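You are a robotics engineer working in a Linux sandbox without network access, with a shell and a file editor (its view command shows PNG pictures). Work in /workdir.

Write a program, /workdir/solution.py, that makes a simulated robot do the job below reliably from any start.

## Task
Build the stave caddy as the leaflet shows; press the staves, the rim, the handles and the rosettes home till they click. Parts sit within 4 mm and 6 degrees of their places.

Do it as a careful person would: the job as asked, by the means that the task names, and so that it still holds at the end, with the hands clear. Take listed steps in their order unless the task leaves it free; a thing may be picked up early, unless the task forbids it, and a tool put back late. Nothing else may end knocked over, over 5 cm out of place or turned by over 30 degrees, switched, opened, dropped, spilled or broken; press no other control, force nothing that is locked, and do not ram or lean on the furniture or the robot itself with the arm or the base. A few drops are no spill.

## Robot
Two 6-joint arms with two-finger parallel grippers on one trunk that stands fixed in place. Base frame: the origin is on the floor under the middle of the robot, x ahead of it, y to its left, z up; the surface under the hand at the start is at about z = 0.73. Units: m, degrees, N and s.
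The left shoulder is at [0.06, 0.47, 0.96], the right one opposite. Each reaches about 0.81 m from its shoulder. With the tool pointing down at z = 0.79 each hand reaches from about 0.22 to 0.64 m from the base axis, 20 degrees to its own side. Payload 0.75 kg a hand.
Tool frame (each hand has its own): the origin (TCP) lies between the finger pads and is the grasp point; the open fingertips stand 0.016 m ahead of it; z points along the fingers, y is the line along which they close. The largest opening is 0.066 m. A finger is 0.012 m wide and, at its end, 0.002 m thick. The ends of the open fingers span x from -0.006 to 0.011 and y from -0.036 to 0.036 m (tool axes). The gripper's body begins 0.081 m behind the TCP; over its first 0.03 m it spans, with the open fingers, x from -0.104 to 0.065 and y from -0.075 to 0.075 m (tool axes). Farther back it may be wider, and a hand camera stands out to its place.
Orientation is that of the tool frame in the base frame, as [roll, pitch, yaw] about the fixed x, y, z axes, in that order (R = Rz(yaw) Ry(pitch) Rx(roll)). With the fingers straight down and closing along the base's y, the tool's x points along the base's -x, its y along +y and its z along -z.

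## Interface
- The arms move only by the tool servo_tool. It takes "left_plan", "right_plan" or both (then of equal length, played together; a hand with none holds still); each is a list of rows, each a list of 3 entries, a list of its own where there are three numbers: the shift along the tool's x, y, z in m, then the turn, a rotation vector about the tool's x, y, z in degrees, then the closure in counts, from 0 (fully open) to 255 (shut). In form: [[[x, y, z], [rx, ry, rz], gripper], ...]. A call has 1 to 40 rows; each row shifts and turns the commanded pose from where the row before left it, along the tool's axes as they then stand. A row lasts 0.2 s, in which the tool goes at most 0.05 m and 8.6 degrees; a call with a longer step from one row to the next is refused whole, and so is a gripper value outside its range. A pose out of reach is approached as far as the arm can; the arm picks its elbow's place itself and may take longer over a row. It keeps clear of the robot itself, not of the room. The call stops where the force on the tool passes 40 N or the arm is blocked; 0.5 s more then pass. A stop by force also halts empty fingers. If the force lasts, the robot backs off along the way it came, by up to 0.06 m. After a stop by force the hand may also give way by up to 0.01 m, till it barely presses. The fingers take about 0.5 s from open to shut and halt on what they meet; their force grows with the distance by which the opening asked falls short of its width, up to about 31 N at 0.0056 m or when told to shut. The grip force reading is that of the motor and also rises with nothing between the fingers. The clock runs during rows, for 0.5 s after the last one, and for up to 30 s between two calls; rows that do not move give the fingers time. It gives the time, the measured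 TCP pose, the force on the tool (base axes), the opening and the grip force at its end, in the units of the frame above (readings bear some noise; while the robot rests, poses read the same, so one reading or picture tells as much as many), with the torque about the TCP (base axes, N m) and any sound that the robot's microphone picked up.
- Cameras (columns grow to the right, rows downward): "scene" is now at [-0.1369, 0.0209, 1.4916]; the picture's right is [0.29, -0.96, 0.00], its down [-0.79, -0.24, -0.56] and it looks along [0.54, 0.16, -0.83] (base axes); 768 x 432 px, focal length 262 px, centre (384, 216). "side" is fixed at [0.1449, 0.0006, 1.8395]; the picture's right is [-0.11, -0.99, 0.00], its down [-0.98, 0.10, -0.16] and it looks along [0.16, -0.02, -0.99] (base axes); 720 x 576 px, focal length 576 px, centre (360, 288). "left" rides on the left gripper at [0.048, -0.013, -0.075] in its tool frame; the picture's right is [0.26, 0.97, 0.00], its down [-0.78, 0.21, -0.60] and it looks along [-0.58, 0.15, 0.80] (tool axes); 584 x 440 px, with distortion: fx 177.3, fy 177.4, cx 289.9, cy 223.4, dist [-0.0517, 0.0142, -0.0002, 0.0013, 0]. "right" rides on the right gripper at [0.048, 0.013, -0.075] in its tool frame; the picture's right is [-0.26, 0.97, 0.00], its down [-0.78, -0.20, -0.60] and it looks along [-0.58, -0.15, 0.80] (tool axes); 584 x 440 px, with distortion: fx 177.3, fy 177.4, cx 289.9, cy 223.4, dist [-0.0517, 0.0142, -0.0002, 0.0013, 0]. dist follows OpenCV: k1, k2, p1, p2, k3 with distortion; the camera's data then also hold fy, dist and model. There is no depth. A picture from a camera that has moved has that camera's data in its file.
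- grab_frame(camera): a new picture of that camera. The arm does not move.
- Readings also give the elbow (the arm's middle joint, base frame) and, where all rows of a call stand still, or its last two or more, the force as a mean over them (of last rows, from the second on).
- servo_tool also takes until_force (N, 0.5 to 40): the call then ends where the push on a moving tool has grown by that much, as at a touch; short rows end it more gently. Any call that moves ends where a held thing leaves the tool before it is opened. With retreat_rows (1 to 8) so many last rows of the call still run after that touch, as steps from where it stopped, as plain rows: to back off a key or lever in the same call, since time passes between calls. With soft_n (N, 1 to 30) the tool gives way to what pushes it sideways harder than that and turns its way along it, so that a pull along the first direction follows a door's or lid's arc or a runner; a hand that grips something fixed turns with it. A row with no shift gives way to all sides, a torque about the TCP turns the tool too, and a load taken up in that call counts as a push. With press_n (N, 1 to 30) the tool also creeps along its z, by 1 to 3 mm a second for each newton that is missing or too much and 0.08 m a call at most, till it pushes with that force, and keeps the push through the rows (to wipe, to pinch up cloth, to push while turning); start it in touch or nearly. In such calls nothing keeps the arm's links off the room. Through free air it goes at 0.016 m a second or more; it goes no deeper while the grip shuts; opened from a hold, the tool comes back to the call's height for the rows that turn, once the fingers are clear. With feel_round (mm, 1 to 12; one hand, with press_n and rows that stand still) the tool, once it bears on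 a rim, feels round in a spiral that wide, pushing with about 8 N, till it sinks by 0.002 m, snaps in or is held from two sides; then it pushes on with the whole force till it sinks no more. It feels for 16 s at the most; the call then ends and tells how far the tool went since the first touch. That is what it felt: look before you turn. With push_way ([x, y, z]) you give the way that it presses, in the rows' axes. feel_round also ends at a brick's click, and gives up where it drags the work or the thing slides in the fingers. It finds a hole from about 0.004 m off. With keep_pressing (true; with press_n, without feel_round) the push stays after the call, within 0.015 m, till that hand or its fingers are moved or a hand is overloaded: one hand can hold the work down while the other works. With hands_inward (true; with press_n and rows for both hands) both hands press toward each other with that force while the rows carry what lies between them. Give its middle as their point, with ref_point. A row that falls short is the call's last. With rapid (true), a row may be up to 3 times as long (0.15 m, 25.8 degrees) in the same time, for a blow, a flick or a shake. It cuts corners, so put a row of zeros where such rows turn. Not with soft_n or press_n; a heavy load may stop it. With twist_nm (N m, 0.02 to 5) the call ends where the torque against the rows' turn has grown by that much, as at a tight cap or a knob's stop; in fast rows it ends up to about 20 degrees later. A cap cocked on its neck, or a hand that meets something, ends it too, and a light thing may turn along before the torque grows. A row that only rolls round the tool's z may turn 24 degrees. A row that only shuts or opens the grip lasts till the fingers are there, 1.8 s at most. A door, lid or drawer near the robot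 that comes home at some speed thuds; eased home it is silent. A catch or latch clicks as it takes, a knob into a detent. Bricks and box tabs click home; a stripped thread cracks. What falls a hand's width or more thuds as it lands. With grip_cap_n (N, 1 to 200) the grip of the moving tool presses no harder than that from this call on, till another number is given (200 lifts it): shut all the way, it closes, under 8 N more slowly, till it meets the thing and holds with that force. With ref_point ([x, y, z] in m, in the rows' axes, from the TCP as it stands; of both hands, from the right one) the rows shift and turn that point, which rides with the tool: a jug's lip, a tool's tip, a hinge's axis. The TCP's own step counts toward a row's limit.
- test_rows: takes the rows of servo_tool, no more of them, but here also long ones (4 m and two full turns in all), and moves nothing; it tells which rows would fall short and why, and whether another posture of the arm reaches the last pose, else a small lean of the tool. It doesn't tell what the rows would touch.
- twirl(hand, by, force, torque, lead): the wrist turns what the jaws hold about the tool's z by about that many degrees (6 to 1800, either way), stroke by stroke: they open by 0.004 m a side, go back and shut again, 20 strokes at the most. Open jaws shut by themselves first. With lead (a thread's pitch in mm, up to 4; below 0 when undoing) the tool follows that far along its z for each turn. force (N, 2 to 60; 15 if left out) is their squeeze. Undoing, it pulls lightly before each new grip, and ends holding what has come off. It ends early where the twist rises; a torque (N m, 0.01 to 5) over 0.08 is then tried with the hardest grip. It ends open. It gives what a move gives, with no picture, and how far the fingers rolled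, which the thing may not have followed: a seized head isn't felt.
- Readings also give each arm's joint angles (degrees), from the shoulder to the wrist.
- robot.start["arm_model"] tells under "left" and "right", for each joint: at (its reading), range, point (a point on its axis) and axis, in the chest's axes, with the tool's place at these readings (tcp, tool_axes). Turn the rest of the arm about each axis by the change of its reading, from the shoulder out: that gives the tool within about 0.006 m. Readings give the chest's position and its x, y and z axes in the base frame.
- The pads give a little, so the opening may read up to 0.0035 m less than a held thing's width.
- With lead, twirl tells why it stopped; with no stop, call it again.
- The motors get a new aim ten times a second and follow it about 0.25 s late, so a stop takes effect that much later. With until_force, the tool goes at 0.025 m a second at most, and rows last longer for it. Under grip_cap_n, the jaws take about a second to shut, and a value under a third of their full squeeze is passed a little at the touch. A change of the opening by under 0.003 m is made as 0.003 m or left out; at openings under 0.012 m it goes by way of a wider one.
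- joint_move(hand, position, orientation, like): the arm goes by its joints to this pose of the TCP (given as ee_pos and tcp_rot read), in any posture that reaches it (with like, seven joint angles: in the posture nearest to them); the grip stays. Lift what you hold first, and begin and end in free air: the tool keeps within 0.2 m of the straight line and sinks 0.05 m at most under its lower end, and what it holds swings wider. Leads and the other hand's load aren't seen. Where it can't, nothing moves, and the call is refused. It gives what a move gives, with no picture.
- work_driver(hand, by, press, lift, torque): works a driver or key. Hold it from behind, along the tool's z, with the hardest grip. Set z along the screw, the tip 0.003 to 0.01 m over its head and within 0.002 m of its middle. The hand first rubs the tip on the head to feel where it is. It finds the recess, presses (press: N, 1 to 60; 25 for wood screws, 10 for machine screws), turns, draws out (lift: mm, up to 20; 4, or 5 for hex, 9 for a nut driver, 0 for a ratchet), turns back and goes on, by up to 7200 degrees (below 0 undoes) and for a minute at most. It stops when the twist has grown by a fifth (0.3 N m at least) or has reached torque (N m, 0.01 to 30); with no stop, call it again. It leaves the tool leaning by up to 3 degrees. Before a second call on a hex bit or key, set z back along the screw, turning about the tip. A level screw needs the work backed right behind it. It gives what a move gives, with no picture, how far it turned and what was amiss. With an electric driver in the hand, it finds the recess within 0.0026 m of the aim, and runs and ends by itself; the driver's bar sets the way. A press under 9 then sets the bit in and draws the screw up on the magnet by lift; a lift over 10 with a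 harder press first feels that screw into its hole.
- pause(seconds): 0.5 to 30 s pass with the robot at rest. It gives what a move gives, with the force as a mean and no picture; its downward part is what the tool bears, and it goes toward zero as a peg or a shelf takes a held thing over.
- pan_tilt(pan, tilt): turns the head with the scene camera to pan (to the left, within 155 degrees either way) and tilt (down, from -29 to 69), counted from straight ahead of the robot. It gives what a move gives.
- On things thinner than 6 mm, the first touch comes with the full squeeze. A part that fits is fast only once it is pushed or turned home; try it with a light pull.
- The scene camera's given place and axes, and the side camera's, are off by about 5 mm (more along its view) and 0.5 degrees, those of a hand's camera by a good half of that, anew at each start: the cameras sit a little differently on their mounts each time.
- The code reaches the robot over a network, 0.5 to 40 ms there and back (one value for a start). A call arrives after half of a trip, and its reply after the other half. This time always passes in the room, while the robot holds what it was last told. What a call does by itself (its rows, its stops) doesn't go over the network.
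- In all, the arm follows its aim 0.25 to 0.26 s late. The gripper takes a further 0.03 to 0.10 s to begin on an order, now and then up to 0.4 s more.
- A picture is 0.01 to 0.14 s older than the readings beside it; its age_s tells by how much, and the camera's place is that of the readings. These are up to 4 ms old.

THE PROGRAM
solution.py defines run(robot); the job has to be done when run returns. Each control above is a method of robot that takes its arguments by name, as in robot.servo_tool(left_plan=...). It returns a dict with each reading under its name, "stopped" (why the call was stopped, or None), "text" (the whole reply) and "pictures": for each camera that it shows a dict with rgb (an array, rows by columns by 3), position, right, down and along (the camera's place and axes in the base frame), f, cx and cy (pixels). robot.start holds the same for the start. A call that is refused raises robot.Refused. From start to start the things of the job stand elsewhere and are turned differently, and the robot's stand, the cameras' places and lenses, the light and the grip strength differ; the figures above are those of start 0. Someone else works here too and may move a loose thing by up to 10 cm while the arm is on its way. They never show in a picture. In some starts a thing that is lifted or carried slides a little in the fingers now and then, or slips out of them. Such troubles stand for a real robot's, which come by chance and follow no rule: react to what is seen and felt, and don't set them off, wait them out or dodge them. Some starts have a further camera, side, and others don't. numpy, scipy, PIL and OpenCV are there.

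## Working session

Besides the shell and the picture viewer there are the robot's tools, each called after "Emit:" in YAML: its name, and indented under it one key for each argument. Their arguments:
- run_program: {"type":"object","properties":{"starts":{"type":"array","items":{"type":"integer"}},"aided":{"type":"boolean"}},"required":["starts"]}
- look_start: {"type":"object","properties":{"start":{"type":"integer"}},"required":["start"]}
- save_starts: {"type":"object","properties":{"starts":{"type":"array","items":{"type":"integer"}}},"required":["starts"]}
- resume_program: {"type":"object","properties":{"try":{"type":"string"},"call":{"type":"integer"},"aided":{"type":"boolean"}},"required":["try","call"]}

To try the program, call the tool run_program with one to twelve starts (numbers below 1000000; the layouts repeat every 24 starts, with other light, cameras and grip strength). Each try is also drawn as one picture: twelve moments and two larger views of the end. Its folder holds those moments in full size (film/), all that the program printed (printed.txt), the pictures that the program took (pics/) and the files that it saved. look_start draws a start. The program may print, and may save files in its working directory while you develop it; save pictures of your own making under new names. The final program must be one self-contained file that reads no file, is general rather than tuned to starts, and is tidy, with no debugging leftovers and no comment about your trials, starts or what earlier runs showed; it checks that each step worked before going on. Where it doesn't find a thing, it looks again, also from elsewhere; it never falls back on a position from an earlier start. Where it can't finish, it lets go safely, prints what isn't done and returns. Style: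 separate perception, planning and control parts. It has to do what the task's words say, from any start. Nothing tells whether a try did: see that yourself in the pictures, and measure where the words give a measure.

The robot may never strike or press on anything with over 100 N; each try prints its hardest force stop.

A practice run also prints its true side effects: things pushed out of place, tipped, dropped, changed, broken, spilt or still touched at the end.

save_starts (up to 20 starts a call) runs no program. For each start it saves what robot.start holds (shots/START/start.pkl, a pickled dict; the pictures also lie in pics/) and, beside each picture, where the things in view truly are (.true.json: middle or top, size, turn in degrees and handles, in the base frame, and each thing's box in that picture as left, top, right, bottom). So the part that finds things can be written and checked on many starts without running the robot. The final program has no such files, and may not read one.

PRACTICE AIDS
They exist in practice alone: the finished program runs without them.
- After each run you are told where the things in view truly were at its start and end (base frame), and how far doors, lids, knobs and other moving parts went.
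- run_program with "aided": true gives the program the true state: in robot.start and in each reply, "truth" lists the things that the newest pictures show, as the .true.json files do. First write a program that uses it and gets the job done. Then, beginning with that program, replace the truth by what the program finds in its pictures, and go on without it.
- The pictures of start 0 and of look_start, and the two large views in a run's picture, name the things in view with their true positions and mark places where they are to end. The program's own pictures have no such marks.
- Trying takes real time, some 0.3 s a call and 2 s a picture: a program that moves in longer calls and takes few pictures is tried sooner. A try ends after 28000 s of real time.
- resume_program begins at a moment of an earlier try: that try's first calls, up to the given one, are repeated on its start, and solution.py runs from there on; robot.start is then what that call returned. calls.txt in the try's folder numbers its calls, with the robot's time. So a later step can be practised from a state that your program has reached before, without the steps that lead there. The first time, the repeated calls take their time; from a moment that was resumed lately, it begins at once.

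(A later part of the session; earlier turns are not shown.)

```bash
cd /workdir/dev; cat src/20_view.py src/30_holes.py src/35_calib.py src/10_robot.py
```

```text
# ======================================================================================
# Perception: pictures
# ======================================================================================

class View:
    """A picture with its lens and the pose of its camera."""

    def __init__(self, picture, camera=None, joints=None, width=None):
        self.rgb = np.asarray(picture["rgb"], np.float32)
        self.focal = np.array([picture["f"], picture.get("fy", picture["f"])], float)
        self.centre = np.array([picture["cx"], picture["cy"]], float)
        self.dist = np.array(picture.get("dist", np.zeros(5)), float)
        if camera is None:
            axes = np.column_stack([picture["right"], picture["down"], picture["along"]])
            camera = pose(picture["position"], Rotation.from_matrix(axes).as_matrix())
        self.camera, self.joints, self.width = camera, joints, width
        self.free = np.ones(self.rgb.shape[:2], np.float32)
        self.cache = {}

    @property
    def eye(self):
        return self.camera[:3, 3]

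    def project(self, points, camera=None):
        camera = self.camera if camera is None else camera
        p = (np.asarray(points) - camera[:3, 3]) @ camera[:3, :3]
        depth = np.maximum(p[..., 2], 1e-4)
        x, y = p[..., 0] / depth, p[..., 1] / depth
        k1, k2, p1, p2, _ = self.dist
        r2 = np.minimum(x * x + y * y, 6.0)
        k = 1 + k1 * r2 + k2 * r2 * r2
        u = x * k + 2 * p1 * x * y + p2 * (r2 + 2 * x * x)
        v = y * k + p1 * (r2 + 2 * y * y) + 2 * p2 * x * y
        return np.stack([u, v], -1) * self.focal + self.centre

    def rays(self, pixels):
        matrix = np.array([[self.focal[0], 0, self.centre[0]], [0, self.focal[1], self.centre[1]], [0, 0, 1]])
        pixels = np.asarray(pixels, float)
        flat = cv2.undistortPoints(pixels.reshape(-1, 1, 2), matrix, self.dist)[:, 0]
        rays = unit(np.column_stack([flat, np.ones(len(flat))])) @ self.camera[:3, :3].T
        return rays.reshape(pixels.shape[:-1] + (3,))

    def on_level(self, pixels, z):
        """The points at height z that these pixels show."""
        rays = self.rays(pixels)
        return self.eye + rays * ((z - self.eye[2]) / np.minimum(rays[..., 2], -1e-3))[..., None]

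    def read(self, pixels, image=None):
        """Values of the picture, or of another layer of it, between the pixels; zero outside."""
        pixels = np.asarray(pixels)
        count = pixels.size // 2
        flat = np.zeros((-(-count // 1024) * 1024, 2), np.float32)
        flat[:count] = np.clip(pixels.reshape(-1, 2), -1e4, 1e4)
        image = self.rgb if image is None else image
        values = cv2.remap(image, flat.reshape(-1, 1024, 2), None, cv2.INTER_LINEAR)
        return values.reshape((-1,) + image.shape[2:])[:count].reshape(pixels.shape[:-1] + image.shape[2:])

    def shows(self, points):
        """Which points lie in the picture and clear of the fingers."""
        return self.read(self.project(points), self.free) > 0.99

    def hide(self, corners, camera=None):
        """Marks what a convex body with these corners hides; its part behind the lens is cut off."""
        camera = self.camera if camera is None else camera
        depth = (corners - camera[:3, 3]) @ camera[:3, 2] - 2 * MM
        cuts = [corners[a] + (corners[b] - corners[a]) * depth[a] / (depth[a] - depth[b])
                for a in np.flatnonzero(depth > 0) for b in np.flatnonzero(depth <= 0)]
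        if depth.max() > 0:
            pixels = self.project(np.vstack([corners[depth > 0], *cuts]), camera)
            cv2.fillConvexPoly(self.free, cv2.convexHull(np.round(pixels).astype(np.int32)), 0)

    def shrunk(self, factor):
        """A coarser copy of the view, in which the grain of a near thing no longer shows."""
        view = copy.copy(self)
        view.rgb, view.free = (cv2.resize(layer, None, fx=1 / factor, fy=1 / factor, interpolation=cv2.INTER_AREA)
                               for layer in (self.rgb, self.free))
        view.focal, view.centre, view.cache = self.focal / factor, (self.centre + 0.5) / factor - 0.5, {}
        return view

    def riding_with(self, other):
        """A copy of the view for looking at what is held: nothing is hidden, and its camera is where the other's is."""
        view = copy.copy(self)
        view.free, view.camera = np.ones_like(self.free), other.camera
        return view

    def behind(self, bodies):
        """A copy of the view in which these convex bodies hide what lies behind them."""
        view = copy.copy(self)
        view.free = self.free.copy()
        for corners in bodies:
            view.hide(corners)
        return view


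def gauss_newton(residuals, start, rounds=6, step=1e-3):
    """Least squares for small, well-scaled problems."""
    x = np.array(start, float)
    for _ in range(rounds):
        r = residuals(x)
        jacobian = np.column_stack([(residuals(x + step * e) - r) / step for e in np.eye(len(x))])
        change = np.linalg.lstsq(jacobian, -r, rcond=None)[0]
        x += change
        if np.abs(change).max() < 2e-3:
            break
    return x


def soften(errors, scale):
    """Errors in units of scale, with the large ones made to count little."""
    e = errors / scale
    return np.sign(e) * 2 * np.sqrt(np.log1p(e * e / 4))


# ======================================================================================
# Perception: the hand's own fingers
# ======================================================================================

# Outline edges of the finger on the tool's +y side, from its inner face (mm), the side on
# which the background lies, and the number of points to check on each.
FINGER_EDGES = [((9.36, 5.30, 9.38), (16.54, 20.48, -26.12), 1, 12),
                ((2.68, 0.08, 16.89), (-2.10, 0.08, 16.43), -1, 5),
                ((-5.12, 0.93, 7.83), (-23.49, 6.00, -43.57), -1, 14)]
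FINGER_HULLS = [[(7.5, 0, 18), (7.5, 3, 18), (-6, 0, 18), (-6, 3, 18), (18, 23, -28), (18, 4, -28),
                 (-30, 6, -58), (-30, 30, -58)],
                [(19, 4, -28), (19, 24, -28), (25, 6, -37), (25, 28, -37), (27, 6, -48), (27, 30, -48),
                 (-30, 6, -58), (-30, 45, -58), (25, 6, -68), (25, 45, -68)]]
MOUNT_SPREAD = np.array([3.0, 3.0, 3.0, 0.3, 0.3, 0.3])


def finger_outline(view, mount, shifts=np.zeros(3)):
    """Pixels on the outline of both fingers, and the normals that point to the background."""
    pixels, normals = [], []
    for side in (-1, 1):
        for a, b, outward, count in FINGER_EDGES:
            points = (np.linspace(a, b, count) * MM + [0, view.width / 2, 0]) * [1, side, 1]
            u = view.project(points - shifts[..., None, :], mount)
            t = unit(np.gradient(u, axis=-2))
            pixels.append(u)
            normals.append(t[..., ::-1] * [1, -1] * outward * side)
    return np.concatenate(pixels, -2), np.concatenate(normals, -2)


def mask_fingers(view, mount):
    """Marks what the fingers and the gripper's body hide."""
    for side, hull in itertools.product((-1, 1), FINGER_HULLS):
        view.hide((np.array(hull) * MM + [0, view.width / 2, 0]) * [1, side, 1], mount)
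    view.free[345:] = 0
    view.free = cv2.erode(view.free, np.ones((3, 3), np.uint8))


def sight_fingers(chain, views):
    """The mount error that the open fingers show, and their measured outline."""
    view = views[0]
    light = np.mean([v.rgb.max(2) for v in views], axis=0)
    shifts = np.array(list(itertools.product(range(-11, 12), repeat=3)), float)
    u, n = finger_outline(view, chain.nominal_mount, shifts * MM)
    outside = np.minimum(view.read(u + 1.5 * n, light), view.read(u + 5 * n, light))
    scores = np.clip(outside - view.read(u - 1.5 * n, light), -60, 90).sum(1)
    fits = []
    for _ in range(4):
        best = shifts[scores.argmax()]
        scores[np.linalg.norm(shifts - best, axis=1) < 4] = -np.inf
        error = np.r_[best, 0, 0, 0]
        for reach in (2.5, 1.5, 1.0):
            outline = trace_fingers(view, chain.mount(error), light, reach)
            error = gauss_newton(lambda e: np.r_[finger_errors(chain, outline, e), e / MOUNT_SPREAD], error, 3)
        close = np.abs(finger_errors(chain, outline, error)) < 1.5
        fits.append((outline[2][close].sum(), error, outline))
    return max(fits, key=lambda f: f[0])[1:]


def trace_fingers(view, mount, light, reach):
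    """The dark-to-light edges next to the expected outline, and a weight for each."""
    u, n = finger_outline(view, mount)
    steps = np.arange(-reach - 2, reach + 2.01, 0.25)
    profiles = view.read(u[:, None] + n[:, None] * steps[:, None], light)
    first = (profiles[:, 12:-4] - profiles[:, 4:-12]).argmax(1)
    windows = np.array([p[k:k + 17] for p, k in zip(profiles, first)])
    low, high = windows[:, :2].mean(1), windows[:, -2:].mean(1)
    share = np.clip((high[:, None] - windows) / np.maximum(high - low, 1)[:, None], 0, 1)
    edge = u + n * (steps[first] + 0.25 * (share.sum(1) - 0.5))[:, None]
    return view, edge, np.clip((high - low - 25) / 40, 0, 1)


def finger_errors(chain, outline, mount_error):
    view, edge, weight = outline
    u, n = finger_outline(view, chain.mount(mount_error))
    return soften(((edge - u) * n).sum(1), 0.25) * weight


# ======================================================================================
# Perception: drilled plates and the arms' calibration
# ======================================================================================

def dark_spots(view):
    """Column, row and area of each dark, oval spot on a light ground."""
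    if "spots" in view.cache:
        return view.cache["spots"]
    grey = view.rgb.mean(2)
    ground = cv2.morphologyEx(grey, cv2.MORPH_CLOSE, cv2.getStructuringElement(cv2.MORPH_ELLIPSE, (25, 25)))
    ratio = view.cache["ratio"] = grey / np.maximum(ground, 1)
    _, labels, boxes, _ = cv2.connectedComponentsWithStats(((ratio < 0.65) & (ground > 60)).astype(np.uint8))
    spots = []
    for label, (x, y, w, h, area) in enumerate(boxes):
        if not 5 < area < 500 or min(x, y, grey.shape[1] - x - w, grey.shape[0] - y - h) < 3:
            continue
        window = np.s_[y - 2:y + h + 2, x - 2:x + w + 2]
        near = cv2.dilate((labels[window] == label).astype(np.uint8), np.ones((3, 3)))
        m = cv2.moments(np.clip((0.85 - ratio[window]) / 0.4, 0, 1) * near)
        oval = 4 * np.pi * np.sqrt(max(m["mu20"] * m["mu02"] - m["mu11"] ** 2, 1e-9)) / m["m00"]
        if m["m00"] > 0.75 * oval and view.free[window][near > 0].min() > 0:
            spots.append((x - 2 + m["m10"] / m["m00"], y - 2 + m["m01"] / m["m00"], m["m00"]))
    view.cache["spots"] = np.array(spots).reshape(-1, 3)
    return view.cache["spots"]


def spots_on_level(view, z):
    """The dark spots as pixels, as points at height z, and their diameters there."""
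    spots = dark_spots(view)
    if len(spots) == 0:
        return np.zeros((0, 2)), np.zeros((0, 3)), np.zeros(0)
    points, across, down = (view.on_level(spots[:, :2] + d, z) for d in ((0, 0), (1, 0), (0, 1)))
    sizes = np.sqrt(4 / np.pi * spots[:, 2] * np.abs(np.cross(across - points, down - points)[:, 2]))
    near = np.linalg.norm(points - view.eye, axis=1) < 0.6
    return spots[near, :2], points[near], sizes[near]


class Sighting:
    """Holes of a plate in one picture, and the plate's pose that follows from them."""

    def __init__(self, view, holes, pixels, plate):
        self.view, self.holes, self.pixels = view, holes, pixels
        self.plate = nudged(plate, gauss_newton(lambda d: self.errors(nudged(plate, d)).ravel(), np.zeros(6)))
        self.from_camera = inverse(view.camera) @ self.plate
        self.miss = np.sqrt(np.mean(self.errors(self.plate) ** 2))

    def errors(self, plate, camera=None):
        return self.view.project(apply(plate, self.holes), camera) - self.pixels


def pattern_guesses(points, pattern, slack):
    """Placements of a flat pattern on points, the best first: which of its holes lie on which point."""
    p, m = points[:, 0] + 1j * points[:, 1], pattern[:, 0] + 1j * pattern[:, 1]
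    i, j = np.nonzero(~np.eye(len(p), dtype=bool))
    guesses = []
    for a, b in itertools.combinations(range(len(m)), 2):
        scale = (p[j] - p[i]) / (m[b] - m[a])
        fits = np.abs(np.abs(scale) - 1) < slack
        if abs(m[b] - m[a]) < 0.07 or not fits.any():
            continue
        placed = p[i[fits], None] + scale[fits, None] * (m - m[a])
        distances = np.abs(placed[..., None] - p)
        scores = np.clip(1 - (distances.min(2) / 0.012) ** 2, 0, 1).sum(1)
        for k in np.argsort(-scores)[:3]:
            origin = placed[k, 0] - scale[fits][k] * m[0]
            guesses.append((scores[k], origin, np.degrees(np.angle(scale[fits][k])), distances[k]))
    guesses.sort(key=lambda g: -g[0])
    return [g[1:] for g in guesses if g[0] > 4.5]


def sight_plates(view, z, least=8):
    """The plates at about height z that show their stave holes, by kind: "base" and "rim"."""
    pixels, points, diameters = spots_on_level(view, z)
    fitting = (diameters > 6.5 * MM) & (diameters < 14 * MM)
    pixels, points = pixels[fitting], points[fitting]
    plates = {}
    if len(points) < least:
        return plates
    for origin, yaw, distances in pattern_guesses(points, STAVE_HOLES, 0.25)[:60]:
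        plate, limit = flat_pose(origin.real, origin.imag, z, yaw), 0.009
        if any(np.linalg.norm((s.plate - plate)[:2, 3]) < 0.07 for s in plates.values()):
            continue
        for _ in range(3):
            found = distances.min(1) < limit
            if found.sum() < 5:
                break
            sighting = Sighting(view, STAVE_HOLES[found], pixels[distances.argmin(1)[found]], plate)
            plate, limit = sighting.plate, 1.5
            distances = np.linalg.norm(view.project(apply(plate, STAVE_HOLES))[:, None] - pixels, axis=2)
        else:
            if found.sum() >= least and sighting.miss < 0.35 and tilt_of(plate) < 15:
                small_holes = apply(plate, RIM_HOLES[10:])
                dark = view.read(view.project(small_holes), view.cache["ratio"])[view.shows(small_holes)] < 0.75
                plates.setdefault("rim" if dark.sum() > 0.6 * len(dark) else "base", sighting)
    return plates


def levelled(plate, z):
    return flat_pose(plate[0, 3], plate[1, 3], z, yaw_of(plate))


def turned_like(plate, other):
    """A plate looks the same after half a turn: of its two poses, the one nearer to the other."""
    return plate if abs(wrap(yaw_of(plate) - yaw_of(other))) < 90 else plate @ flat_pose(0, 0, 0, 180)


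OFFSET_SPREAD = np.array([1.0, 1.0, 1.5, 4.0, 4.0, 4.0])


def calibrate(records, outlines):
    """Sets the joint offsets and camera mounts that make the sighted plates lie flat and keep still.

    A record holds a chain, a plate's name, its height and a sighting; outlines are those of each
    chain's fingers. A plate that was moved between two sightings only loses that one tie.
    Returns by how much each sighting misses its height.
    """
    chains = list(outlines)
    heights = np.array([z for _, _, z, _ in records])
    names = [name for _, name, _, _ in records]
    ties = [(i, names.index(name, i + 1)) for i, name in enumerate(names) if name in names[i + 1:]]

    def plates(x):
        own = dict(zip(chains, x.reshape(-1, 12)))
        mounts = {chain: chain.mount(own[chain][6:]) for chain in chains}
        return np.array([chain.forward(s.view.joints + own[chain][:6]) @ mounts[chain] @ s.from_camera
                         for chain, _, _, s in records])

    def residuals(x, slack):
        p = plates(x)
        parts = [soften(p[:, 2, 3] - heights, 0.5 * MM * slack), soften(p[:, :2, 2].ravel(), 0.004 * slack)]
        for i, j in ties:
            turn = wrap(yaw_of(p[i]) - yaw_of(p[j]), 180)
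            parts.append(soften(np.r_[(p[i, :2, 3] - p[j, :2, 3]) / MM, 2 * turn], 0.5 * slack))
        for chain, own in zip(chains, x.reshape(-1, 12)):
            parts += [own[:6] / OFFSET_SPREAD, own[6:] / MOUNT_SPREAD, finger_errors(chain, outlines[chain], own[6:])]
        return np.concatenate(parts)

    x = np.concatenate([np.r_[chain.offsets, chain.mount_error] for chain in chains])
    for slack in (12, 4, 1):
        x = gauss_newton(lambda x: residuals(x, slack), x, rounds=3)
    for chain, own in zip(chains, x.reshape(-1, 12)):
        chain.offsets, chain.mount_error = own[:6], own[6:]
    return plates(x)

# ======================================================================================
# Kinematics
# ======================================================================================

UPPER_ARM, FOREARM, HAND = np.array([0.06, 0.0, 0.3]), 0.3, 0.1995
FLANGE = np.array([[0.0, 0.0, 1.0], [0.0, 1.0, 0.0], [-1.0, 0.0, 0.0]])
JOINT_LOW = np.array([-150.0, -60.0, 30.0, -80.0, 8.0, -168.0])
JOINT_HIGH = np.array([150.0, 67.0, 160.0, 80.0, 120.0, 168.0])


class Chain:
    """One arm's links, with the offsets of its joints and the mount of its camera."""

    def __init__(self, name):
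        self.side = 1.0 if name == "right" else -1.0
        self.shoulder = np.array([0.06, -0.47 * self.side, 0.96])
        place = np.array([0.0483, 0.0128 * self.side, -0.0742])
        along = unit([-0.5768, -0.1528 * self.side, 0.8025])
        right = unit(np.cross(UP, along)) * -1.0
        self.nominal_mount = pose(place, np.column_stack([right, np.cross(along, right), along]))
        self.offsets = np.zeros(6)
        self.mount_error = np.zeros(6)

    def mount(self, error=None):
        """The camera's pose in the tool frame."""
        error = self.mount_error if error is None else error
        nominal = self.nominal_mount
        return pose(nominal[:3, 3] + error[:3] * MM, nominal[:3, :3] @ from_rotvec(error[3:]))

    def links(self, q):
        """Tool pose, and a point and the direction of each joint's axis."""
        s = self.side
        waist = spin(2, s * q[0])
        elbow = self.shoulder + waist @ spin(1, q[1]) @ UPPER_ARM
        fore = waist @ spin(1, q[1] + q[2] - 90)
        wrist = elbow + FOREARM * fore[:, 0]
        rolled = fore @ spin(0, s * q[3])
        hand = rolled @ spin(1, q[4]) @ spin(0, s * q[5])
        points = np.array([self.shoulder, self.shoulder, elbow, elbow, wrist, wrist])
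        axes = np.array([s * UP, waist[:, 1], waist[:, 1], s * fore[:, 0], rolled[:, 1], s * hand[:, 0]])
        return pose(wrist + HAND * hand[:, 0], hand @ FLANGE), points, axes

    def forward(self, q):
        return self.links(q)[0]

    def levers(self, q, point):
        """Speed of a point that rides with the tool, per radian of each joint (6 x 3)."""
        _, points, axes = self.links(q)
        return np.cross(axes, point - points)

    def solve(self, tool):
        """Joint angles for a tool pose, elbow up; a pose beyond the reach is drawn in towards the shoulder."""
        s = self.side
        w = tool[:3, 3] - HAND * tool[:3, 2] - self.shoulder
        upper = np.linalg.norm(UPPER_ARM)
        crank = np.degrees(np.arctan2(UPPER_ARM[0], UPPER_ARM[2]))
        span = np.clip(np.linalg.norm(w), 0.05, upper + FOREARM - 3 * MM)
        lift = np.degrees(np.arccos((upper ** 2 + span ** 2 - FOREARM ** 2) / (2 * upper * span)))
        bend = np.degrees(np.arccos((span ** 2 - upper ** 2 - FOREARM ** 2) / (2 * upper * FOREARM)))
        q1 = np.degrees(np.arctan2(np.hypot(w[0], w[1]), w[2])) - lift - crank
        q2 = bend + crank
        m = (spin(2, bearing(w)) @ spin(1, q1 + q2 - 90)).T @ tool[:3, :3] @ FLANGE.T
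        wrist = np.degrees([s * np.arctan2(m[1, 0], -m[2, 0]), np.arccos(np.clip(m[0, 0], -1, 1)),
                            s * np.arctan2(m[0, 1], m[0, 2])])
        return np.array([s * bearing(w), q1, q2, *wrist])

    def true_pose(self, q):
        """Where the tool truly is when the motors read q."""
        return self.forward(q + self.offsets)

    def joints_for(self, tool):
        """What the motors read when the tool truly is at this pose."""
        return self.solve(tool) - self.offsets

    def margin(self, tool):
        """Degrees between a pose and the nearest end of a joint's useful range."""
        q = self.joints_for(tool)
        return min((q - JOINT_LOW).min(), (JOINT_HIGH - q).min())
```

```bash
cd /workdir/dev; cat src/40_edges.py src/41_table.py src/42_staves.py src/44_bands.py src/48_caddy.py
```

```text
# ======================================================================================
# Perception: outlines
# ======================================================================================

def edge_strength(view, points, tangents):
    """How clearly an edge runs through each point along its tangent (-1 to 1), and whether it shows."""
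    if "edges" not in view.cache:
        fine = cv2.resize(np.log(view.rgb + 25), None, fx=2, fy=2, interpolation=cv2.INTER_CUBIC)
        fine = cv2.GaussianBlur(fine, (0, 0), 0.9)
        gx, gy = cv2.Sobel(fine, cv2.CV_32F, 1, 0) / 4, cv2.Sobel(fine, cv2.CV_32F, 0, 1) / 4
        view.cache["edges"] = np.dstack([(gx * gx).mean(2), (gx * gy).mean(2), (gy * gy).mean(2)])
    pixels = view.project(points)
    tx, ty = np.moveaxis(unit(view.project(points + tangents * MM) - pixels), -1, 0)
    xx, xy, yy = np.moveaxis(view.read(2 * pixels + 0.5, view.cache["edges"]), -1, 0)
    along = np.sqrt(np.maximum(xx * tx * tx + 2 * xy * tx * ty + yy * ty * ty, 0))
    across = np.sqrt(np.maximum(xx + yy - along * along, 0))
    shown = view.read(pixels, view.free) > 0.99
    return shown * (across - along) / (across + 0.06), shown


def cord_edges(view, centres, tangents, radius, flat=None):
    """Edge strengths on both sides of a round cord, or of one drawn out by the vector flat."""
    side = unit(np.cross(tangents, centres - view.eye))
    offset = radius * side
    if flat is not None:
        offset = offset + np.sign((side * flat).sum(-1, keepdims=True)) * flat
    return edge_strength(view, np.stack([centres + offset, centres - offset]), tangents)


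def rod_score(views, feet, tops, count=8):
    """How clearly the views show both sides of staves that run from these feet to these tops."""
    shares = np.linspace(0, 1, count)[:, None]
    centres = feet[..., None, :] + shares * (tops - feet)[..., None, :]
    total, weight = 0.0, 0.0
    for view in views:
        strength, shown = cord_edges(view, centres, unit(tops - feet)[..., None, :], STAVE_RADIUS)
        sides = strength.sum(-1)
        total = total + 0.5 * sides.mean(0) + 0.5 * sides.min(0)
        weight = weight + shown.sum(-1).mean(0)
    return total / np.maximum(weight, 0.7 * count)


def standing_score(views, places, low, high):
    """rod_score for upright staves, between two heights."""
    flat = np.asarray(places)[..., :3] * [1, 1, 0]
    return rod_score(views, flat + low * UP, flat + high * UP)


def climb(score, start, steps, rounds=5):
    """Searches ever finer grids about the best parameters so far; returns them and their score."""
    best, steps = np.array(start, float), np.array(steps, float)
    reach = range(-2, 3) if len(best) <= 3 else range(-1, 2)
    grid = np.array(list(itertools.product(reach, repeat=len(best))))
    for _ in range(rounds):
        trials = best + grid * steps
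        scores = score(trials)
        best, steps = trials[scores.argmax()], steps * (0.5 if len(best) <= 3 else 0.7)
    return best, scores.max()


def laid_out(trials, points, shift=True):
    """A model's points (or, without shift, its directions) for each trial of x, y and yaw."""
    turned = (points[:, 0] + 1j * points[:, 1]) * np.exp(1j * np.radians(trials[:, 2:3]))
    if shift:
        turned = turned + trials[:, :1] + 1j * trials[:, 1:2]
    return np.stack([turned.real, turned.imag, np.broadcast_to(points[:, 2], turned.shape)], -1)


def trial_of(place):
    return np.array([place[0, 3], place[1, 3], yaw_of(place)])


class Chart:
    """A grid on a level plane, for looking at the table from straight above."""

    def __init__(self, middle, half, z, cell):
        self.cell = cell
        steps = np.arange(-round(half / cell), round(half / cell) + 1) * cell
        self.points = np.stack(np.broadcast_arrays(middle[0] + steps[None, :], middle[1] + steps[:, None], z), -1)

    def of(self, view, layer=None):
        return view.read(view.project(self.points), layer)

    def stencil(self, paint, half, yaw):
        """A small chart of a model, turned by yaw; paint gives its value at a model's x and y."""
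        steps = np.arange(-round(half / self.cell), round(half / self.cell) + 1) * self.cell
        local = (steps[None, :] + 1j * steps[:, None]) * np.exp(-1j * np.radians(yaw))
        return paint(local.real, local.imag).astype(np.float32)

    def matches(self, layer, paint, half, yaws, count, apart):
        """The best places (x, y, yaw, score) of a stencil on a layer, no two closer than apart."""
        layer = layer.astype(np.float32)
        maps = np.array([cv2.filter2D(layer, -1, self.stencil(paint, half, yaw), borderType=cv2.BORDER_CONSTANT)
                         for yaw in yaws])
        best, which, found = maps.max(0), maps.argmax(0), []
        for _ in range(count):
            cell = np.unravel_index(best.argmax(), best.shape)
            found.append((*self.points[cell][:2], yaws[which[cell]], best[cell]))
            best[np.linalg.norm(self.points - self.points[cell], axis=2) < apart] = -np.inf
        return found


def box_distance(x, y, half_x, half_y, radius=0.0):
    """Distance beyond the outline of a rectangle with rounded corners; negative inside."""
    dx, dy = np.abs(x) - half_x + radius, np.abs(y) - half_y + radius
    return np.hypot(np.maximum(dx, 0), np.maximum(dy, 0)) + np.minimum(np.maximum(dx, dy), 0) - radius


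def trace(view, points, tangents, image, reach):
    """The edges next to an outline: their pixels, normals and weights; NaN weighs what is hidden."""
    pixels = view.project(points)
    normals = unit(view.project(points + tangents * MM) - pixels)[:, ::-1] * [1, -1]
    steps = np.arange(-reach - 1.25, reach + 1.26, 0.25)
    profiles = view.read(pixels[:, None] + normals[:, None] * steps[:, None], image).reshape(len(points), len(steps), -1)
    slopes, steps = np.sqrt(np.mean((profiles[:, 8:] - profiles[:, :-8]) ** 2, axis=2)), steps[4:-4]
    peaks = (slopes[:, 1:-1] >= slopes[:, :-2]) & (slopes[:, 1:-1] >= slopes[:, 2:])
    ranks = peaks * slopes[:, 1:-1] * np.exp(-(steps[1:-1] / reach) ** 2)
    best, rows = ranks.argmax(1) + 1, np.arange(len(points))
    before, top, after = (slopes[rows, best + k] for k in (-1, 0, 1))
    offsets = steps[best] + 0.125 * np.clip((after - before) / np.maximum(2 * top - before - after, 1e-6), -1, 1)
    weights = (ranks.max(1) > 0) * np.clip((top - 5) / 15, 0, 1)
    shown = view.read(pixels, view.free) > 0.99
    return pixels + normals * offsets[:, None], normals, np.where(shown, weights, np.nan)


def fit_outline(views, outline, spread, start=None, layer=None, reaches=(3.0, 2.0, 1.5)):
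    """Fits a model to the edges in some views.

    outline(parameters, eye) gives the model's points and tangents; each parameter is expected
    within its spread of zero. Returns the parameters, and for each view and point how well an
    edge bears it out (0 to 1; NaN where it is hidden).
    """
    spread = np.array(spread, float)
    x = np.zeros(len(spread)) if start is None else start / spread
    images = [view.rgb if layer is None else layer(view) for view in views]

    def misses(x):
        return np.array([((view.project(outline(x * spread, view.eye)[0]) - edge) * normal).sum(1)
                         for view, (edge, normal, _) in zip(views, traces)])

    for reach in reaches:
        traces = [trace(view, *outline(x * spread, view.eye), image, reach) for view, image in zip(views, images)]
        weights = np.array([t[2] for t in traces])
        x = gauss_newton(lambda x: np.r_[(soften(misses(x), 0.15 * reach) * np.nan_to_num(weights)).ravel(),
                                         soften(x, 1.0)], x, 3)
    return x * spread, weights * (np.abs(misses(x)) < 0.8)


def support(marks, least=0.3):
    """The share of an outline's visible points that edges bear out; less if too few are visible."""
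    return np.nansum(marks) / max(np.isfinite(marks).sum(), least * np.size(marks))


def circles(centres, radius, count=10):
    """Points and tangents of level circles."""
    angles = 2 * np.pi * np.arange(count) / count
    out = np.column_stack([np.cos(angles), np.sin(angles), np.zeros(count)])
    points = np.reshape(centres, (-1, 1, 3)) + radius * out
    return points.reshape(-1, 3), np.tile(np.cross(UP, out), (len(points), 1))


def box_sides(half_x, half_y, inset, count):
    """Points along a rectangle's four sides, short of its corners, and their outward normals."""
    points, normals = [], []
    for angle, (out, along) in zip((0, 90, 180, 270), itertools.cycle([(half_x, half_y), (half_y, half_x)])):
        points += [out * heading(angle) + s * heading(angle + 90) for s in np.linspace(inset - along, along - inset, count)]
        normals += [heading(angle)] * count
    return np.array(points), np.array(normals)


ANY_LEVEL = (10, 10, 10, 10)


def moved(place, change):
    """A level pose shifted along the base's x and y (mm), turned and, with a fourth number, raised."""
    shift = np.array([change[0], change[1], sum(change[3:])]) * MM
    return flat_pose(*place[:3, 3] + shift, yaw_of(place) + change[2])


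def fit_load(view, tool, load, outline, reaches=(3, 2, 1.5)):
    """The pose in the tool frame of a part that may have slid or swung in the fingers, and its support.

    outline(pose, eye) gives the part's points and tangents.
    """
    def moved_outline(change, eye):
        return outline(nudged(tool, change) @ load, eye)

    trials = np.array([(x, 0, z, 0, swing, 0) for x in range(-8, 9, 2) for z in range(-4, 11, 2) for swing in range(-16, 17, 2)])
    points, tangents = np.swapaxes([moved_outline(trial, view.eye) for trial in trials], 0, 1)
    starts = [np.zeros(6), trials[edge_strength(view, points, tangents)[0].mean(1).argmax()]]
    fits = [fit_outline([view], moved_outline, (3, 1, 3, 3, 5, 2), start, reaches=reaches) for start in starts]
    change, marks = max(fits, key=lambda fit: support(fit[1]))
    note("load", change, [support(f[1]) for f in fits])
    return nudged(np.eye(4), change) @ load, support(marks)


# ======================================================================================
# Perception: the table
# ======================================================================================

def mosaic(chart, views):
    """The middle colour of each cell of a chart over the views that show it; black if none does."""
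    layers = np.array([np.where(view.shows(chart.points)[..., None], chart.of(view), np.nan) for view in views])
    layers[0][np.isnan(layers).all(0)] = 0
    return np.nanmedian(layers, 0).astype(np.float32)


def sight_room(views, base):
    """Points of the table about the base, and how far each is from the nearest edge of anything else."""
    chart = Chart((0.42, base[1, 3]), 0.27, TABLE, 2 * MM)
    smooth = cv2.GaussianBlur(np.log(mosaic(chart, views) + 25), (0, 0), 1.0)
    slope = np.hypot(cv2.Sobel(smooth, cv2.CV_32F, 1, 0), cv2.Sobel(smooth, cv2.CV_32F, 0, 1)).max(2) / 8
    local = apply(inverse(base), chart.points)
    edges = (slope > 0.035) & (box_distance(local[..., 0], local[..., 1], *BASE_HALF) > 0.02)
    labels, _ = ndimage.label(edges, np.ones((3, 3)))
    edges &= np.bincount(labels.ravel())[labels] > 120
    return chart.points, ndimage.distance_transform_edt(~edges) * chart.cell


# ======================================================================================
# Perception: the parts
# ======================================================================================

RACKED = (TRAY + RACK_HEIGHT + 4 * MM, TRAY + STAVE_LENGTH - STAVE_TAPER)


def find_rack(views, middle):
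    """The pose of the stave rack, by its two rows of staves, and how clearly each stave shows."""
    chart = Chart(middle, 0.24, 0.0, 1.6 * MM)
    layer = np.concatenate([standing_score(views, rows, *RACKED) for rows in np.array_split(chart.points, 6)])
    layer = cv2.dilate(layer.astype(np.float32), np.ones((3, 3)))

    def paint(x, y):
        return (np.hypot(x[..., None] - RACK_PLACES[:, 0], y[..., None] - RACK_PLACES[:, 1]) < 1.6 * MM).any(-1)

    def score(trials):
        return standing_score(views, laid_out(trials, RACK_PLACES), *RACKED).mean(1)

    guesses = chart.matches(layer, paint, 0.11, np.arange(-45, 45.1, 1.5), 4, 0.006)
    best = max((climb(score, guess[:3], (MM, MM, 0.6), 4) for guess in guesses), key=lambda fit: fit[1])[0]
    rack = flat_pose(*best[:2], TRAY, best[2])
    return rack, standing_score(views, apply(rack, RACK_PLACES), *RACKED)


def stave_outline(eye, feet, tops, bare, with_foot=False):
    """Points and tangents of staves as seen from the eye: the sides, from the share bare of their
    length up, then the top face and, if wanted, the near half of the foot."""
    feet, tops = np.asarray(feet)[..., None, :], np.asarray(tops)[..., None, :]
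    axis = unit(tops - feet)
    side = unit(np.cross(axis, tops - eye))
    front = np.cross(axis, side)
    centres = feet + np.linspace(bare, 0.95, 6)[:, None] * (tops - feet)
    points = [centres + STAVE_RADIUS * side, centres - STAVE_RADIUS * side]
    tangents = [np.broadcast_to(axis, centres.shape)] * 2
    arcs = [(tops, STAVE_END_RADIUS, np.arange(0, 360, 36))]
    if with_foot:
        arcs.append((feet + STAVE_TAPER * axis, STAVE_RADIUS, np.linspace(-50, 50, 8)))
    for centre, radius, angles in arcs:
        cos, sin = np.cos(np.radians(angles))[:, None], np.sin(np.radians(angles))[:, None]
        points.append(centre + radius * (cos * front + sin * side))
        tangents.append(cos * side - sin * front)
    return np.concatenate(points, -2), np.concatenate(tangents, -2)


def fit_stave(views, ends, grid, spread, bare, with_foot=False):
    """The foot and the top of a stave whose ends(parameters) are nearly known, and the fit's support."""
    def outline(parameters, eye):
        return stave_outline(eye, *ends(parameters), bare, with_foot)

    trials = np.array(list(itertools.product(*grid)), float)
    scores = np.mean([edge_strength(view, *outline(trials, view.eye))[0].mean(1) for view in views], 0)
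    scores -= 0.01 * (soften(trials / spread, 1) ** 2).sum(1)
    parameters, marks = fit_outline(views, outline, spread, trials[scores.argmax()], reaches=(2.0, 1.5))
    return *ends(parameters), support(marks)


def sight_loose_stave(view, foot):
    """Foot, top and support of a stave that stands in the hole with this foot, and may lean."""
    def ends(shift):
        lean = shift @ np.eye(3)[:2] * MM
        return foot + 0 * lean, foot + STAVE_LENGTH * unit(lean + STAVE_LENGTH * UP)

    return fit_stave([view], ends, [np.arange(-14, 14.1, 0.75)] * 2, (8, 8), 0.2)


def sight_held_stave(views, tool, stave):
    """The pose of the stave in the fingers, which may have swung in them or slid, and its support."""
    foot, top = apply(stave, [(0, 0, 0), STAVE_LENGTH * UP])
    across = tool[:3, 1]
    along = unit(np.cross(across, UP))

    def ends(p):
        upper = top + p[..., 2:] @ np.array([along, across]) * MM
        lower = foot + p[..., :2] @ np.array([along, across]) * MM
        return upper + STAVE_LENGTH * unit(lower - upper), upper

    views = [view.riding_with(views[-1]) for view in views]
    grid = [np.arange(-26, 26.1, 1), np.arange(-4, 4.1, 1), np.arange(-9, 9.1, 1), [0]]
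    foot, top, backing = fit_stave(views, ends, grid, (6, 1.5, 2, 0.5), 0.06, with_foot=True)
    return pose(foot, turn_onto(stave[:3, 2], top - foot) @ stave[:3, :3]), backing


def ring_line(half_x, half_y, radius, step):
    """Points and tangents along a rectangle with rounded corners."""
    points, tangents = [], []
    for angle, (out, along) in zip((0, 90, 180, 270), itertools.cycle([(half_x, half_y), (half_y, half_x)])):
        straight = np.linspace(radius - along, along - radius, int(2 * along / step))
        points += [out * heading(angle) + s * heading(angle + 90) for s in straight]
        points.append((out - radius) * heading(angle) + (along - radius) * heading(angle + 90) + radius * heading(angle + 45))
        tangents += [heading(angle + 90)] * len(straight) + [heading(angle + 135)]
    return np.array(points), np.array(tangents)


BAND_LINE = ring_line(*BAND_HALF, BAND_CORNER, 3.5 * MM)


def band_wall(places, eye):
    """Middle points and tangents of a band's wall, and the offsets to its outline as seen from the eye."""
    axes, origins = np.swapaxes(places[..., :3, :3], -1, -2), places[..., None, :3, 3]
    centres, tangents, up = (BAND_LINE[0] + BAND_HEIGHT / 2 * UP) @ axes + origins, BAND_LINE[1] @ axes, axes[..., 2:, :]
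    side = unit(np.cross(tangents, centres - eye))
    return centres, tangents, 3 * MM * side + 5.2 * MM * np.sign((side * up).sum(-1, keepdims=True)) * up


def band_outline(place, eye):
    """Points and tangents of both outlines of a band's wall."""
    centres, tangents, offsets = band_wall(place, eye)
    return np.vstack([centres + offsets, centres - offsets]), np.vstack([tangents, tangents])


def band_relief(view, places):
    """How clearly the wall of a band at each of these poses stands out from both its sides (0 to 1)."""
    if "relief" not in view.cache:
        light = cv2.GaussianBlur(np.log(view.rgb + 25), (0, 0), 0.8)
        grey = light.mean(2, keepdims=True)
        view.cache["relief"] = np.dstack([0.6 * grey + 1.5 * (light - grey), 0.5 * roughness(view)]).astype(np.float32)
    centres, tangents, offsets = band_wall(places, view.eye)
    beyond = offsets + 3 * MM * unit(np.cross(tangents, np.cross(offsets, tangents)))
    pixels = view.project(np.array([centres + beyond, centres - beyond, centres + 0.55 * offsets, centres - 0.55 * offsets]))
    looks = view.read(pixels, view.cache["relief"])
    looks = ndimage.uniform_filter1d(looks, 3, axis=-2, mode="wrap")
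    contrast = np.linalg.norm(looks[:2, None] - looks[2:], axis=-1).min((0, 1))
    shown = (view.read(pixels, view.free) > 0.99).all(0)
    return (shown * contrast / (contrast + 0.15)).sum(-1) / np.maximum(shown.sum(-1), 0.5 * shown.shape[-1])


def roughness(view):
    """How busy the picture is about each pixel, from 0 to 1."""
    if "rough" not in view.cache:
        light = cv2.GaussianBlur(np.log(view.rgb + 25), (0, 0), 0.8)
        slope = np.hypot(cv2.Sobel(light, cv2.CV_32F, 1, 0), cv2.Sobel(light, cv2.CV_32F, 0, 1)).mean(2) / 8
        view.cache["rough"] = cv2.GaussianBlur(slope / (slope + 0.04), (0, 0), 1.0)
    return view.cache["rough"]


def band_guesses(view, middle, half, z):
    """Poses of rings that are as large as a band and rougher than what is about them."""
    chart = Chart(middle, half, z + 0.6 * BAND_HEIGHT, 2 * MM)
    shown = view.shows(chart.points)
    if not shown.any():
        return []
    layer = chart.of(view, roughness(view))
    layer = shown * (layer - np.median(layer[shown]))

    def paint(x, y):
        beyond = box_distance(x, y, *BAND_HALF, BAND_CORNER)
        wall, inside, outside = np.abs(beyond) < 4 * MM, np.abs(beyond + 20 * MM) < 6 * MM, np.abs(beyond - 16 * MM) < 4 * MM
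        return wall / wall.sum() - 0.7 * inside / inside.sum() - 0.3 * outside / outside.sum()

    found = chart.matches(layer, paint, 0.1, np.arange(0, 180, 4), 6, 0.06)
    return [flat_pose(x, y, z, yaw) for x, y, yaw, score in found if score > 0.16]


def fit_band(views, place):
    """The pose of a band that lies flat, from a guess, and how well its outline and relief bear it out."""
    def relief(trials):
        places = np.array([moved(place, trial) for trial in trials])
        return np.mean([band_relief(view, places) for view in views], 0)

    start, best = climb(relief, np.zeros(3), (4, 4, 2.5), 3)
    change, marks = fit_outline(views, lambda c, eye: band_outline(moved(place, start + c), eye), (2, 2, 1.5), reaches=(3, 2, 1.5))
    return moved(place, start + change), (support(marks) + best) / 2


def sight_held_band(view, tool, load):
    """A held band's pose in the tool frame, the same with the grip's squash in it, and the fit's support."""
    def poses(change):
        slid = nudged(np.eye(4), (change[0], 0, 0, 0, change[2], change[4]))
        return slid @ load, slid @ pose((0, change[1] * MM, 0)) @ np.diag([1, 0.86 + change[3] / 100, 1, 1]) @ load

    def outline(change, eye):
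        return band_outline(tool @ poses(change)[1], eye)

    view = view.shrunk(2)
    trials = np.array(list(itertools.product(range(-9, 10, 3), [0], range(-15, 16, 3), range(-10, 13, 3), [0])), float)
    scores = edge_strength(view, *np.swapaxes([outline(trial, view.eye) for trial in trials], 0, 1))[0].mean(1)
    fits = [fit_outline([view], outline, (4, 1.5, 1, 8, 1), start, reaches=(3, 2, 2))
            for start in (np.zeros(5), trials[scores.argmax()])]
    change, marks = max(fits, key=lambda fit: support(fit[1]))
    note("held band", change, [support(f[1]) for f in fits])
    return *poses(change), support(marks)


def colour_shares(view, place, colour):
    """For each of a band's four walls, the share of its visible top that has this colour."""
    top = apply(place, BAND_LINE[0] + (BAND_HEIGHT - 3 * MM) * UP)
    red, green, blue = view.read(view.project(top), cv2.GaussianBlur(view.rgb + 10, (0, 0), 1)).T
    brown = (red > 1.5 * blue) & (red * blue < 1.17 * green ** 2)
    colours = np.select([brown, red + blue - 2 * green > 21, green < 120], ["brown", "pink", "black"], "cream")
    walls = view.shows(top)[:, None] & (BAND_LINE[1] @ np.array([heading(angle) for angle in (0, 90, 180, 270)]).T > 0.9)
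    return (colours == colour) @ walls.astype(float) / np.maximum(walls.sum(0), 8)


def find_bands(view, middle, half, z):
    """The poses of the bands that the view seems to show at height z, by colour."""
    found = {}
    for place, backing in sorted((fit_band([view], guess) for guess in band_guesses(view, middle, half, z)), key=lambda fit: -fit[1]):
        for colour in BANDS:
            if backing > 0.47 and colour_shares(view, place, colour).mean() > 0.6:
                found.setdefault(colour, place)
    return found


def fit_board(views, place, holes, radius, depth, standing, bare):
    """The pose of a drilled board's top, from a guess, by its free holes and by the staves in the others,
    of which the share bare is hidden from below.

    Returns the pose, the fit's support, and the support for each hole or its stave.
    """
    def outline(change, eye):
        mouths = apply(moved(place, change), holes)
        staves = stave_outline(eye, mouths - depth * UP, mouths + (STAVE_LENGTH - depth) * UP, bare)
        rings = circles(mouths, radius, 22)
        return [np.where(standing[:, None, None], stave, ring.reshape(stave.shape)).reshape(-1, 3)
                for stave, ring in zip(staves, rings)]

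    change, marks = fit_outline(views, outline, (10, 10, 10))
    each = marks.reshape(len(views), len(holes), -1).swapaxes(0, 1)
    return moved(place, change), support(marks), np.array([support(m) for m in each])


def fit_caddy(view, place, standing, layers):
    """fit_board for the base, with these staves standing and so many bands about them."""
    bare = max(0.3, (HOLE_DEPTH + layers * BAND_HEIGHT + 2 * MM) / STAVE_LENGTH)
    if not standing.all():
        view = view.behind([apply(place, PAD_BODY)])
    return fit_board([view], place, STAVE_HOLES, HOLE_RADIUS, HOLE_DEPTH, standing, bare)


def fit_rack(view, place, racked):
    """fit_board for the stave rack, whose pose is that of its underside."""
    top, backing, each = fit_board([view], shifted(place, RACK_HEIGHT * UP), RACK_PLACES, RACK_HOLE_RADIUS, RACK_HEIGHT, racked, 0.3)
    return shifted(top, -RACK_HEIGHT * UP), backing, each
```

```bash
cd /workdir/dev; cat src/46_rim.py src/47_handle.py; python h1.py 043; cat views.py
```

```text
def rim_edges():
    """Points and tangents of the holes and the window in the rim's top face."""
    window, normals = box_sides(*RIM_WINDOW, 3 * MM, 14)
    parts = [circles(STAVE_HOLES, 5.1 * MM, 12), circles(RIM_HOLES[10:], 2.8 * MM, 10), (window, np.cross(UP, normals))]
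    return [np.vstack(column) for column in zip(*parts)]


RIM_EDGES = rim_edges()


def rim_outline(place, eye=None):
    return apply(place, RIM_EDGES[0]), RIM_EDGES[1] @ place[:3, :3].T


def rim_contrast(view, places):
    """For each pose and each point of the rim's outline, how much lighter the face is than the opening."""
    if "light" not in view.cache:
        view.cache["light"] = np.log(view.rgb.mean(2) + 25)
    points, tangents = RIM_EDGES
    sides = points + np.multiply.outer([1.2 * MM, -1.2 * MM], np.cross(tangents, UP))
    pixels = view.project(sides[:, None] @ np.swapaxes(places[:, :3, :3], 1, 2) + places[:, None, :3, 3])
    face, opening = view.read(pixels, view.cache["light"])
    return (face - opening) * (view.read(pixels[0], view.free) > 0.99)


def fit_rim(view, place, spread):
    """The pose of the rim's top face, from a guess, and its support; spread is that of its shifts (mm) and turns."""
    trials = np.array(list(itertools.product(range(-8, 9, 2), range(-8, 9, 2), [0], [0], [0], range(-6, 7, 2))), float)
    scores = np.tanh(4 * rim_contrast(view, np.array([nudged(place, trial) for trial in trials]))).mean(1)
    change, marks = fit_outline([view], lambda c, eye: rim_outline(nudged(place, c)), spread, trials[scores.argmax()])
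    place = nudged(place, change)
    return place, support(marks * (rim_contrast(view, place[None]) > 0.06), 0.15)


def rim_guesses(view, middle, half, z):
    """Poses of light frames about a darker window, as large as the rim's."""
    chart = Chart(middle, half, z, 2 * MM)
    shown = view.shows(chart.points)
    if not shown.any():
        return []
    layer = np.log(chart.of(view)[..., 0] + 25)
    layer = shown * (layer - np.median(layer[shown]))

    def paint(x, y):
        beyond = box_distance(x, y, *RIM_WINDOW)
        bars, window = (beyond > MM) & (beyond < 18 * MM), (beyond < -MM) & (beyond > -14 * MM)
        return bars / bars.sum() - window / window.sum()

    return [flat_pose(x, y, z, yaw) for x, y, yaw, _ in chart.matches(layer, paint, 0.08, np.arange(0, 180, 4), 3, 0.04)]


def handle_outline(place, eye):
    """Points and tangents of a handle's outer outline, as seen from the eye."""
    corners = apply(place, HANDLE_CORNERS)
    bars = np.roll(corners, -1, 0) - corners
    rays = unit(corners - eye)
    facing = np.sign((eye - place[:3, 3]) @ place[:3, 1])
    sides = facing * unit(np.cross(bars, rays))
    straight = (corners + HANDLE_RADIUS * sides)[:, None] + np.linspace(0.05, 0.95, 12)[:, None] * bars[:, None]
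    before = np.roll(sides, 1, 0)
    onward = facing * np.cross(rays, before)
    bends = np.arccos(np.clip((before * sides).sum(1), -1, 1))[:, None, None] * np.linspace(0.2, 0.8, 4)[:, None]
    outward = np.cos(bends) * before[:, None] + np.sin(bends) * onward[:, None]
    points = np.concatenate([straight, corners[:, None] + HANDLE_RADIUS * outward], 1)
    tangents = np.concatenate([np.broadcast_to(unit(bars)[:, None], straight.shape), np.cross(rays[:, None], outward)], 1)
    return points.reshape(-1, 3), tangents.reshape(-1, 3)


def sight_held_handle(views, tool, load):
    """The pose in the tool frame of the handle in the fingers; the last view was taken at this tool pose."""
    views = [view.riding_with(views[-1]) for view in views]
    change, marks = fit_outline(views, lambda c, eye: handle_outline(tool @ nudged(load, c), eye), (3, 0.5, 1.5, 0.5, 0.7, 0.5),
                                reaches=(5, 3, 2, 1.5))
    note("held handle", change, support(marks))
    return nudged(load, change * [1, 0, 1, 0, 1, 0])


def handle_shows(view, place):
    """The share of a handle's top that the view shows grey and wrapped."""
    top = apply(place, np.linspace(*HANDLE_CORNERS[1:3], 24))
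    pixels = view.project(top[view.shows(top)])
    if len(pixels) < 8:
        return 0.0
    red, _, blue = view.read(pixels).T
    return np.mean((view.read(pixels, roughness(view)) > 0.4) & (blue > 0.68 * red))


def redness(view):
    if "red" not in view.cache:
        view.cache["red"] = np.log(view.rgb + 10) @ np.float32([100, -170, 70])
    return view.cache["red"]


def heart_outline(place):
    points, tangents = circles(HEART_TOP * UP, HEART_RADIUS, 24)
    return apply(place, points), tangents @ place[:3, :3].T


def fit_rosette(views, place, spread):
    """The pose of an upright rosette, from a guess, and the support for its heart; spread is that of its shifts (mm)."""
    shift, marks = fit_outline(views, lambda shift, eye: heart_outline(shifted(place, shift * MM)), spread,
                               layer=redness, reaches=(4, 3, 2))
    return shifted(place, shift * MM), support(marks)


def find_rosettes(view, middle, half, z):
    """Poses at which the view seems to show rosettes whose pins end at height z."""
    chart = Chart(middle, half, z + ROSETTE_FACE, 1.5 * MM)
    layer = view.shows(chart.points) * np.clip(chart.of(view, redness(view)), 0, 70)

    def paint(x, y):
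        r = np.hypot(x, y) / ROSETTE_RADIUS
        petals, heart, around = (r > 0.5) & (r < 0.85), r < 0.25, (r > 1.2) & (r < 1.6)
        return petals / petals.sum() - 0.4 * heart / heart.sum() - 0.6 * around / around.sum()

    guesses = [pose((x, y, z)) for x, y, _, score in chart.matches(layer, paint, 0.025, [0], 4, 0.025) if score > 25]
    return [place for place, backing in (fit_rosette([view], guess, (3, 3, 0.1)) for guess in guesses) if backing > 0.45]


def sight_held_rosette(view, tool, load):
    """The pose in the tool frame of the rosette that the fingers squash, and the fit's support."""
    def outline(change, eye):
        slid = nudged(tool, (change[0], change[1], 0, 0, 0, 0))
        return heart_outline(slid @ np.diag([1, 0.88 + change[2] / 100, 1, 1]) @ load)

    view = view.riding_with(view)
    trials = np.array([(x, 0, 0) for x in range(-8, 9)], float)
    scores = [edge_strength(view, *outline(trial, view.eye))[0].mean() for trial in trials]
    fits = [fit_outline([view], outline, (4, 1, 10), start, redness, (4, 3, 2)) for start in (np.zeros(3), trials[np.argmax(scores)])]
    change, marks = max(fits, key=lambda fit: support(fit[1]))
    note("held rosette", change, [support(f[1]) for f in fits])
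    return shifted(load, np.array([change[0], 0, 0]) * MM), support(marks)
12 469 True held [-1.  3. -0. -1.  1.] 0.63 0.8  set [ 0.8 -0.5 -0.6] | hover [ 1.  1. 30.] yaw  -0 tilt  1 | low [1. 2. 2.] yaw  -0 tilt  4 w9.0
12 497 True held [  3.   1. -12.  11.  -1.] 0.54 0.61 set [ 1.8  0.3 -0.6] | hover [ 1. -2. 29.] yaw   2 tilt  1 | low [-0.  0.  0.] yaw   2 tilt  6 w9.2
12 523 True held [  3.   1. -13.  -4.  -0.] 0.5  0.65 set [-0.4 -0.1  0.2] | hover [-1. -5. 31.] yaw   1 tilt  0 | low [-1.  1.  1.] yaw  -0 tilt  9 w9.2
12 551 False held [-1. -1. -0. -3.  2.] 0.77 0.71 set [0.  0.5 0. ] | hover [ 1. -1. 30.] yaw   2 tilt  0 | low [1. 3. 2.] yaw  -0 tilt  8 w9.2
16 526 True held [ 0.  0. -2.  2. -1.] 0.83 0.84 set [ 0.4 -0.2  0.1] | hover [ 4. -2. 33.] yaw  -0 tilt  1 | low [ 1.  1. -2.] yaw  -0 tilt  8 w10.3
16 553 True held [ 0. -1.  0. -4. -1.] 0.68 0.75 set [-0.7 -0.1 -2.8] | hover [ 1. -0. 25.] yaw  -0 tilt  3 | low [ -1.   0. -57.] yaw  -1 tilt  0 w8.8
16 582 True held [ 0.  1. -4.  2.  0.] 0.6  0.65 set [-0.  -2.3 -1.5] | hover [ 3. -3. 32.] yaw  -0 tilt  0 | low [1. 1. 1.] yaw  -0 tilt  5 w10.0
16 629 True held [ 0. -1.  2. -2.  1.] 0.65 0.49 set [-0.5  0.2 -1.7] | hover [ 3. -2. 29.] yaw  -0 tilt  1 | low [  1.  -1. -21.] yaw  -0 tilt  0 w8.8
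t2 413 False held [-1.  0.  1.  1.  0.] 0.81 0.81 set [-0.1 -0.4  0.5] | hover [ 1. -0. 31.] yaw  -0 tilt  0 | low [-1.  2.  0.] yaw  -0 tilt  8 w9.6
t3 404 True held [ 1. -0. -1.  1.  0.] 0.87 0.88 set [1.5 1.  1.2] | hover [ 5.  1. 28.] yaw   1 tilt  1 | low [  0.   0. -75.] yaw   0 tilt  0 w9.7
t3 437 True held [ 0. -0.  0. -0.  0.] 0.7  0.69 set [ 2.  -3.4  1.9] | hover [ 5. -4. 31.] yaw  -0 tilt  2 | low [1. 1. 2.] yaw  -0 tilt  1 w9.0
t3 500 True held [-1.  0.  2. -0.  0.] 0.71 0.71 set [0.1 0.  3.4] | hover [ 4. -6. 34.] yaw  -0 tilt  2 | low [  2.  -2. -39.] yaw  -0 tilt  0 w10.0
t3 529 True held [-1. -0.  1. -0.  1.] 0.74 0.69 set [ 1.2 -0.4  0.7] | hover [ 1. -1. 33.] yaw  -0 tilt  1 | low [ 1.  1. -4.] yaw  -0 tilt  5 w9.7
t4 474 False held [ 1. -0. -0. -1. -1.] 0.84 0.83 set [-0.9 -1.8  0.1] | hover [ 1. -0. 32.] yaw   1 tilt  0 | low [-1.  3. -9.] yaw  -0 tilt 20 w9.6
t7 406 True held [-1. -0.  1. -1.  0.] 0.87 0.85 set [-0.2 -0.7 -1.6] | hover [-0. -2. 31.] yaw  -0 tilt  0 | low [  1.  -1. -75.] yaw   1 tilt  0 w8.9
t7 435 False held [ 0. -2.  1. -2.  0.] 0.73 0.62 set [-0.2 -0.5 -1. ] | hover [ 1. -0. 30.] yaw  -0 tilt  1 | low [  1.  12. -26.] yaw   1 tilt 38 w9.1
# usage: views.py RUN [n ...|-k] [c=3] [s=0.9]
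from off import *
import sys
r=sys.argv[1]; opt=dict(a.split('=') for a in sys.argv[2:] if '=' in a); ns=[int(a) for a in sys.argv[2:] if '=' not in a]
V=rec(r)['views']
V=V[ns[0]:] if ns and ns[0]<0 else [d for d in V if not ns or d['n'] in ns]
ims=[]
for d in V:
    im=cv2.imread(d['file'])[:int(opt.get('h',345))].copy(); cv2.putText(im,'%d %s'%(d['n'],d['hand'][0]),(4,14),0,0.5,(0,255,255),1); ims.append(im)
mont(ims,'/workdir/v/a.png',int(opt.get('c',3)),float(opt.get('s',0.9)))
```

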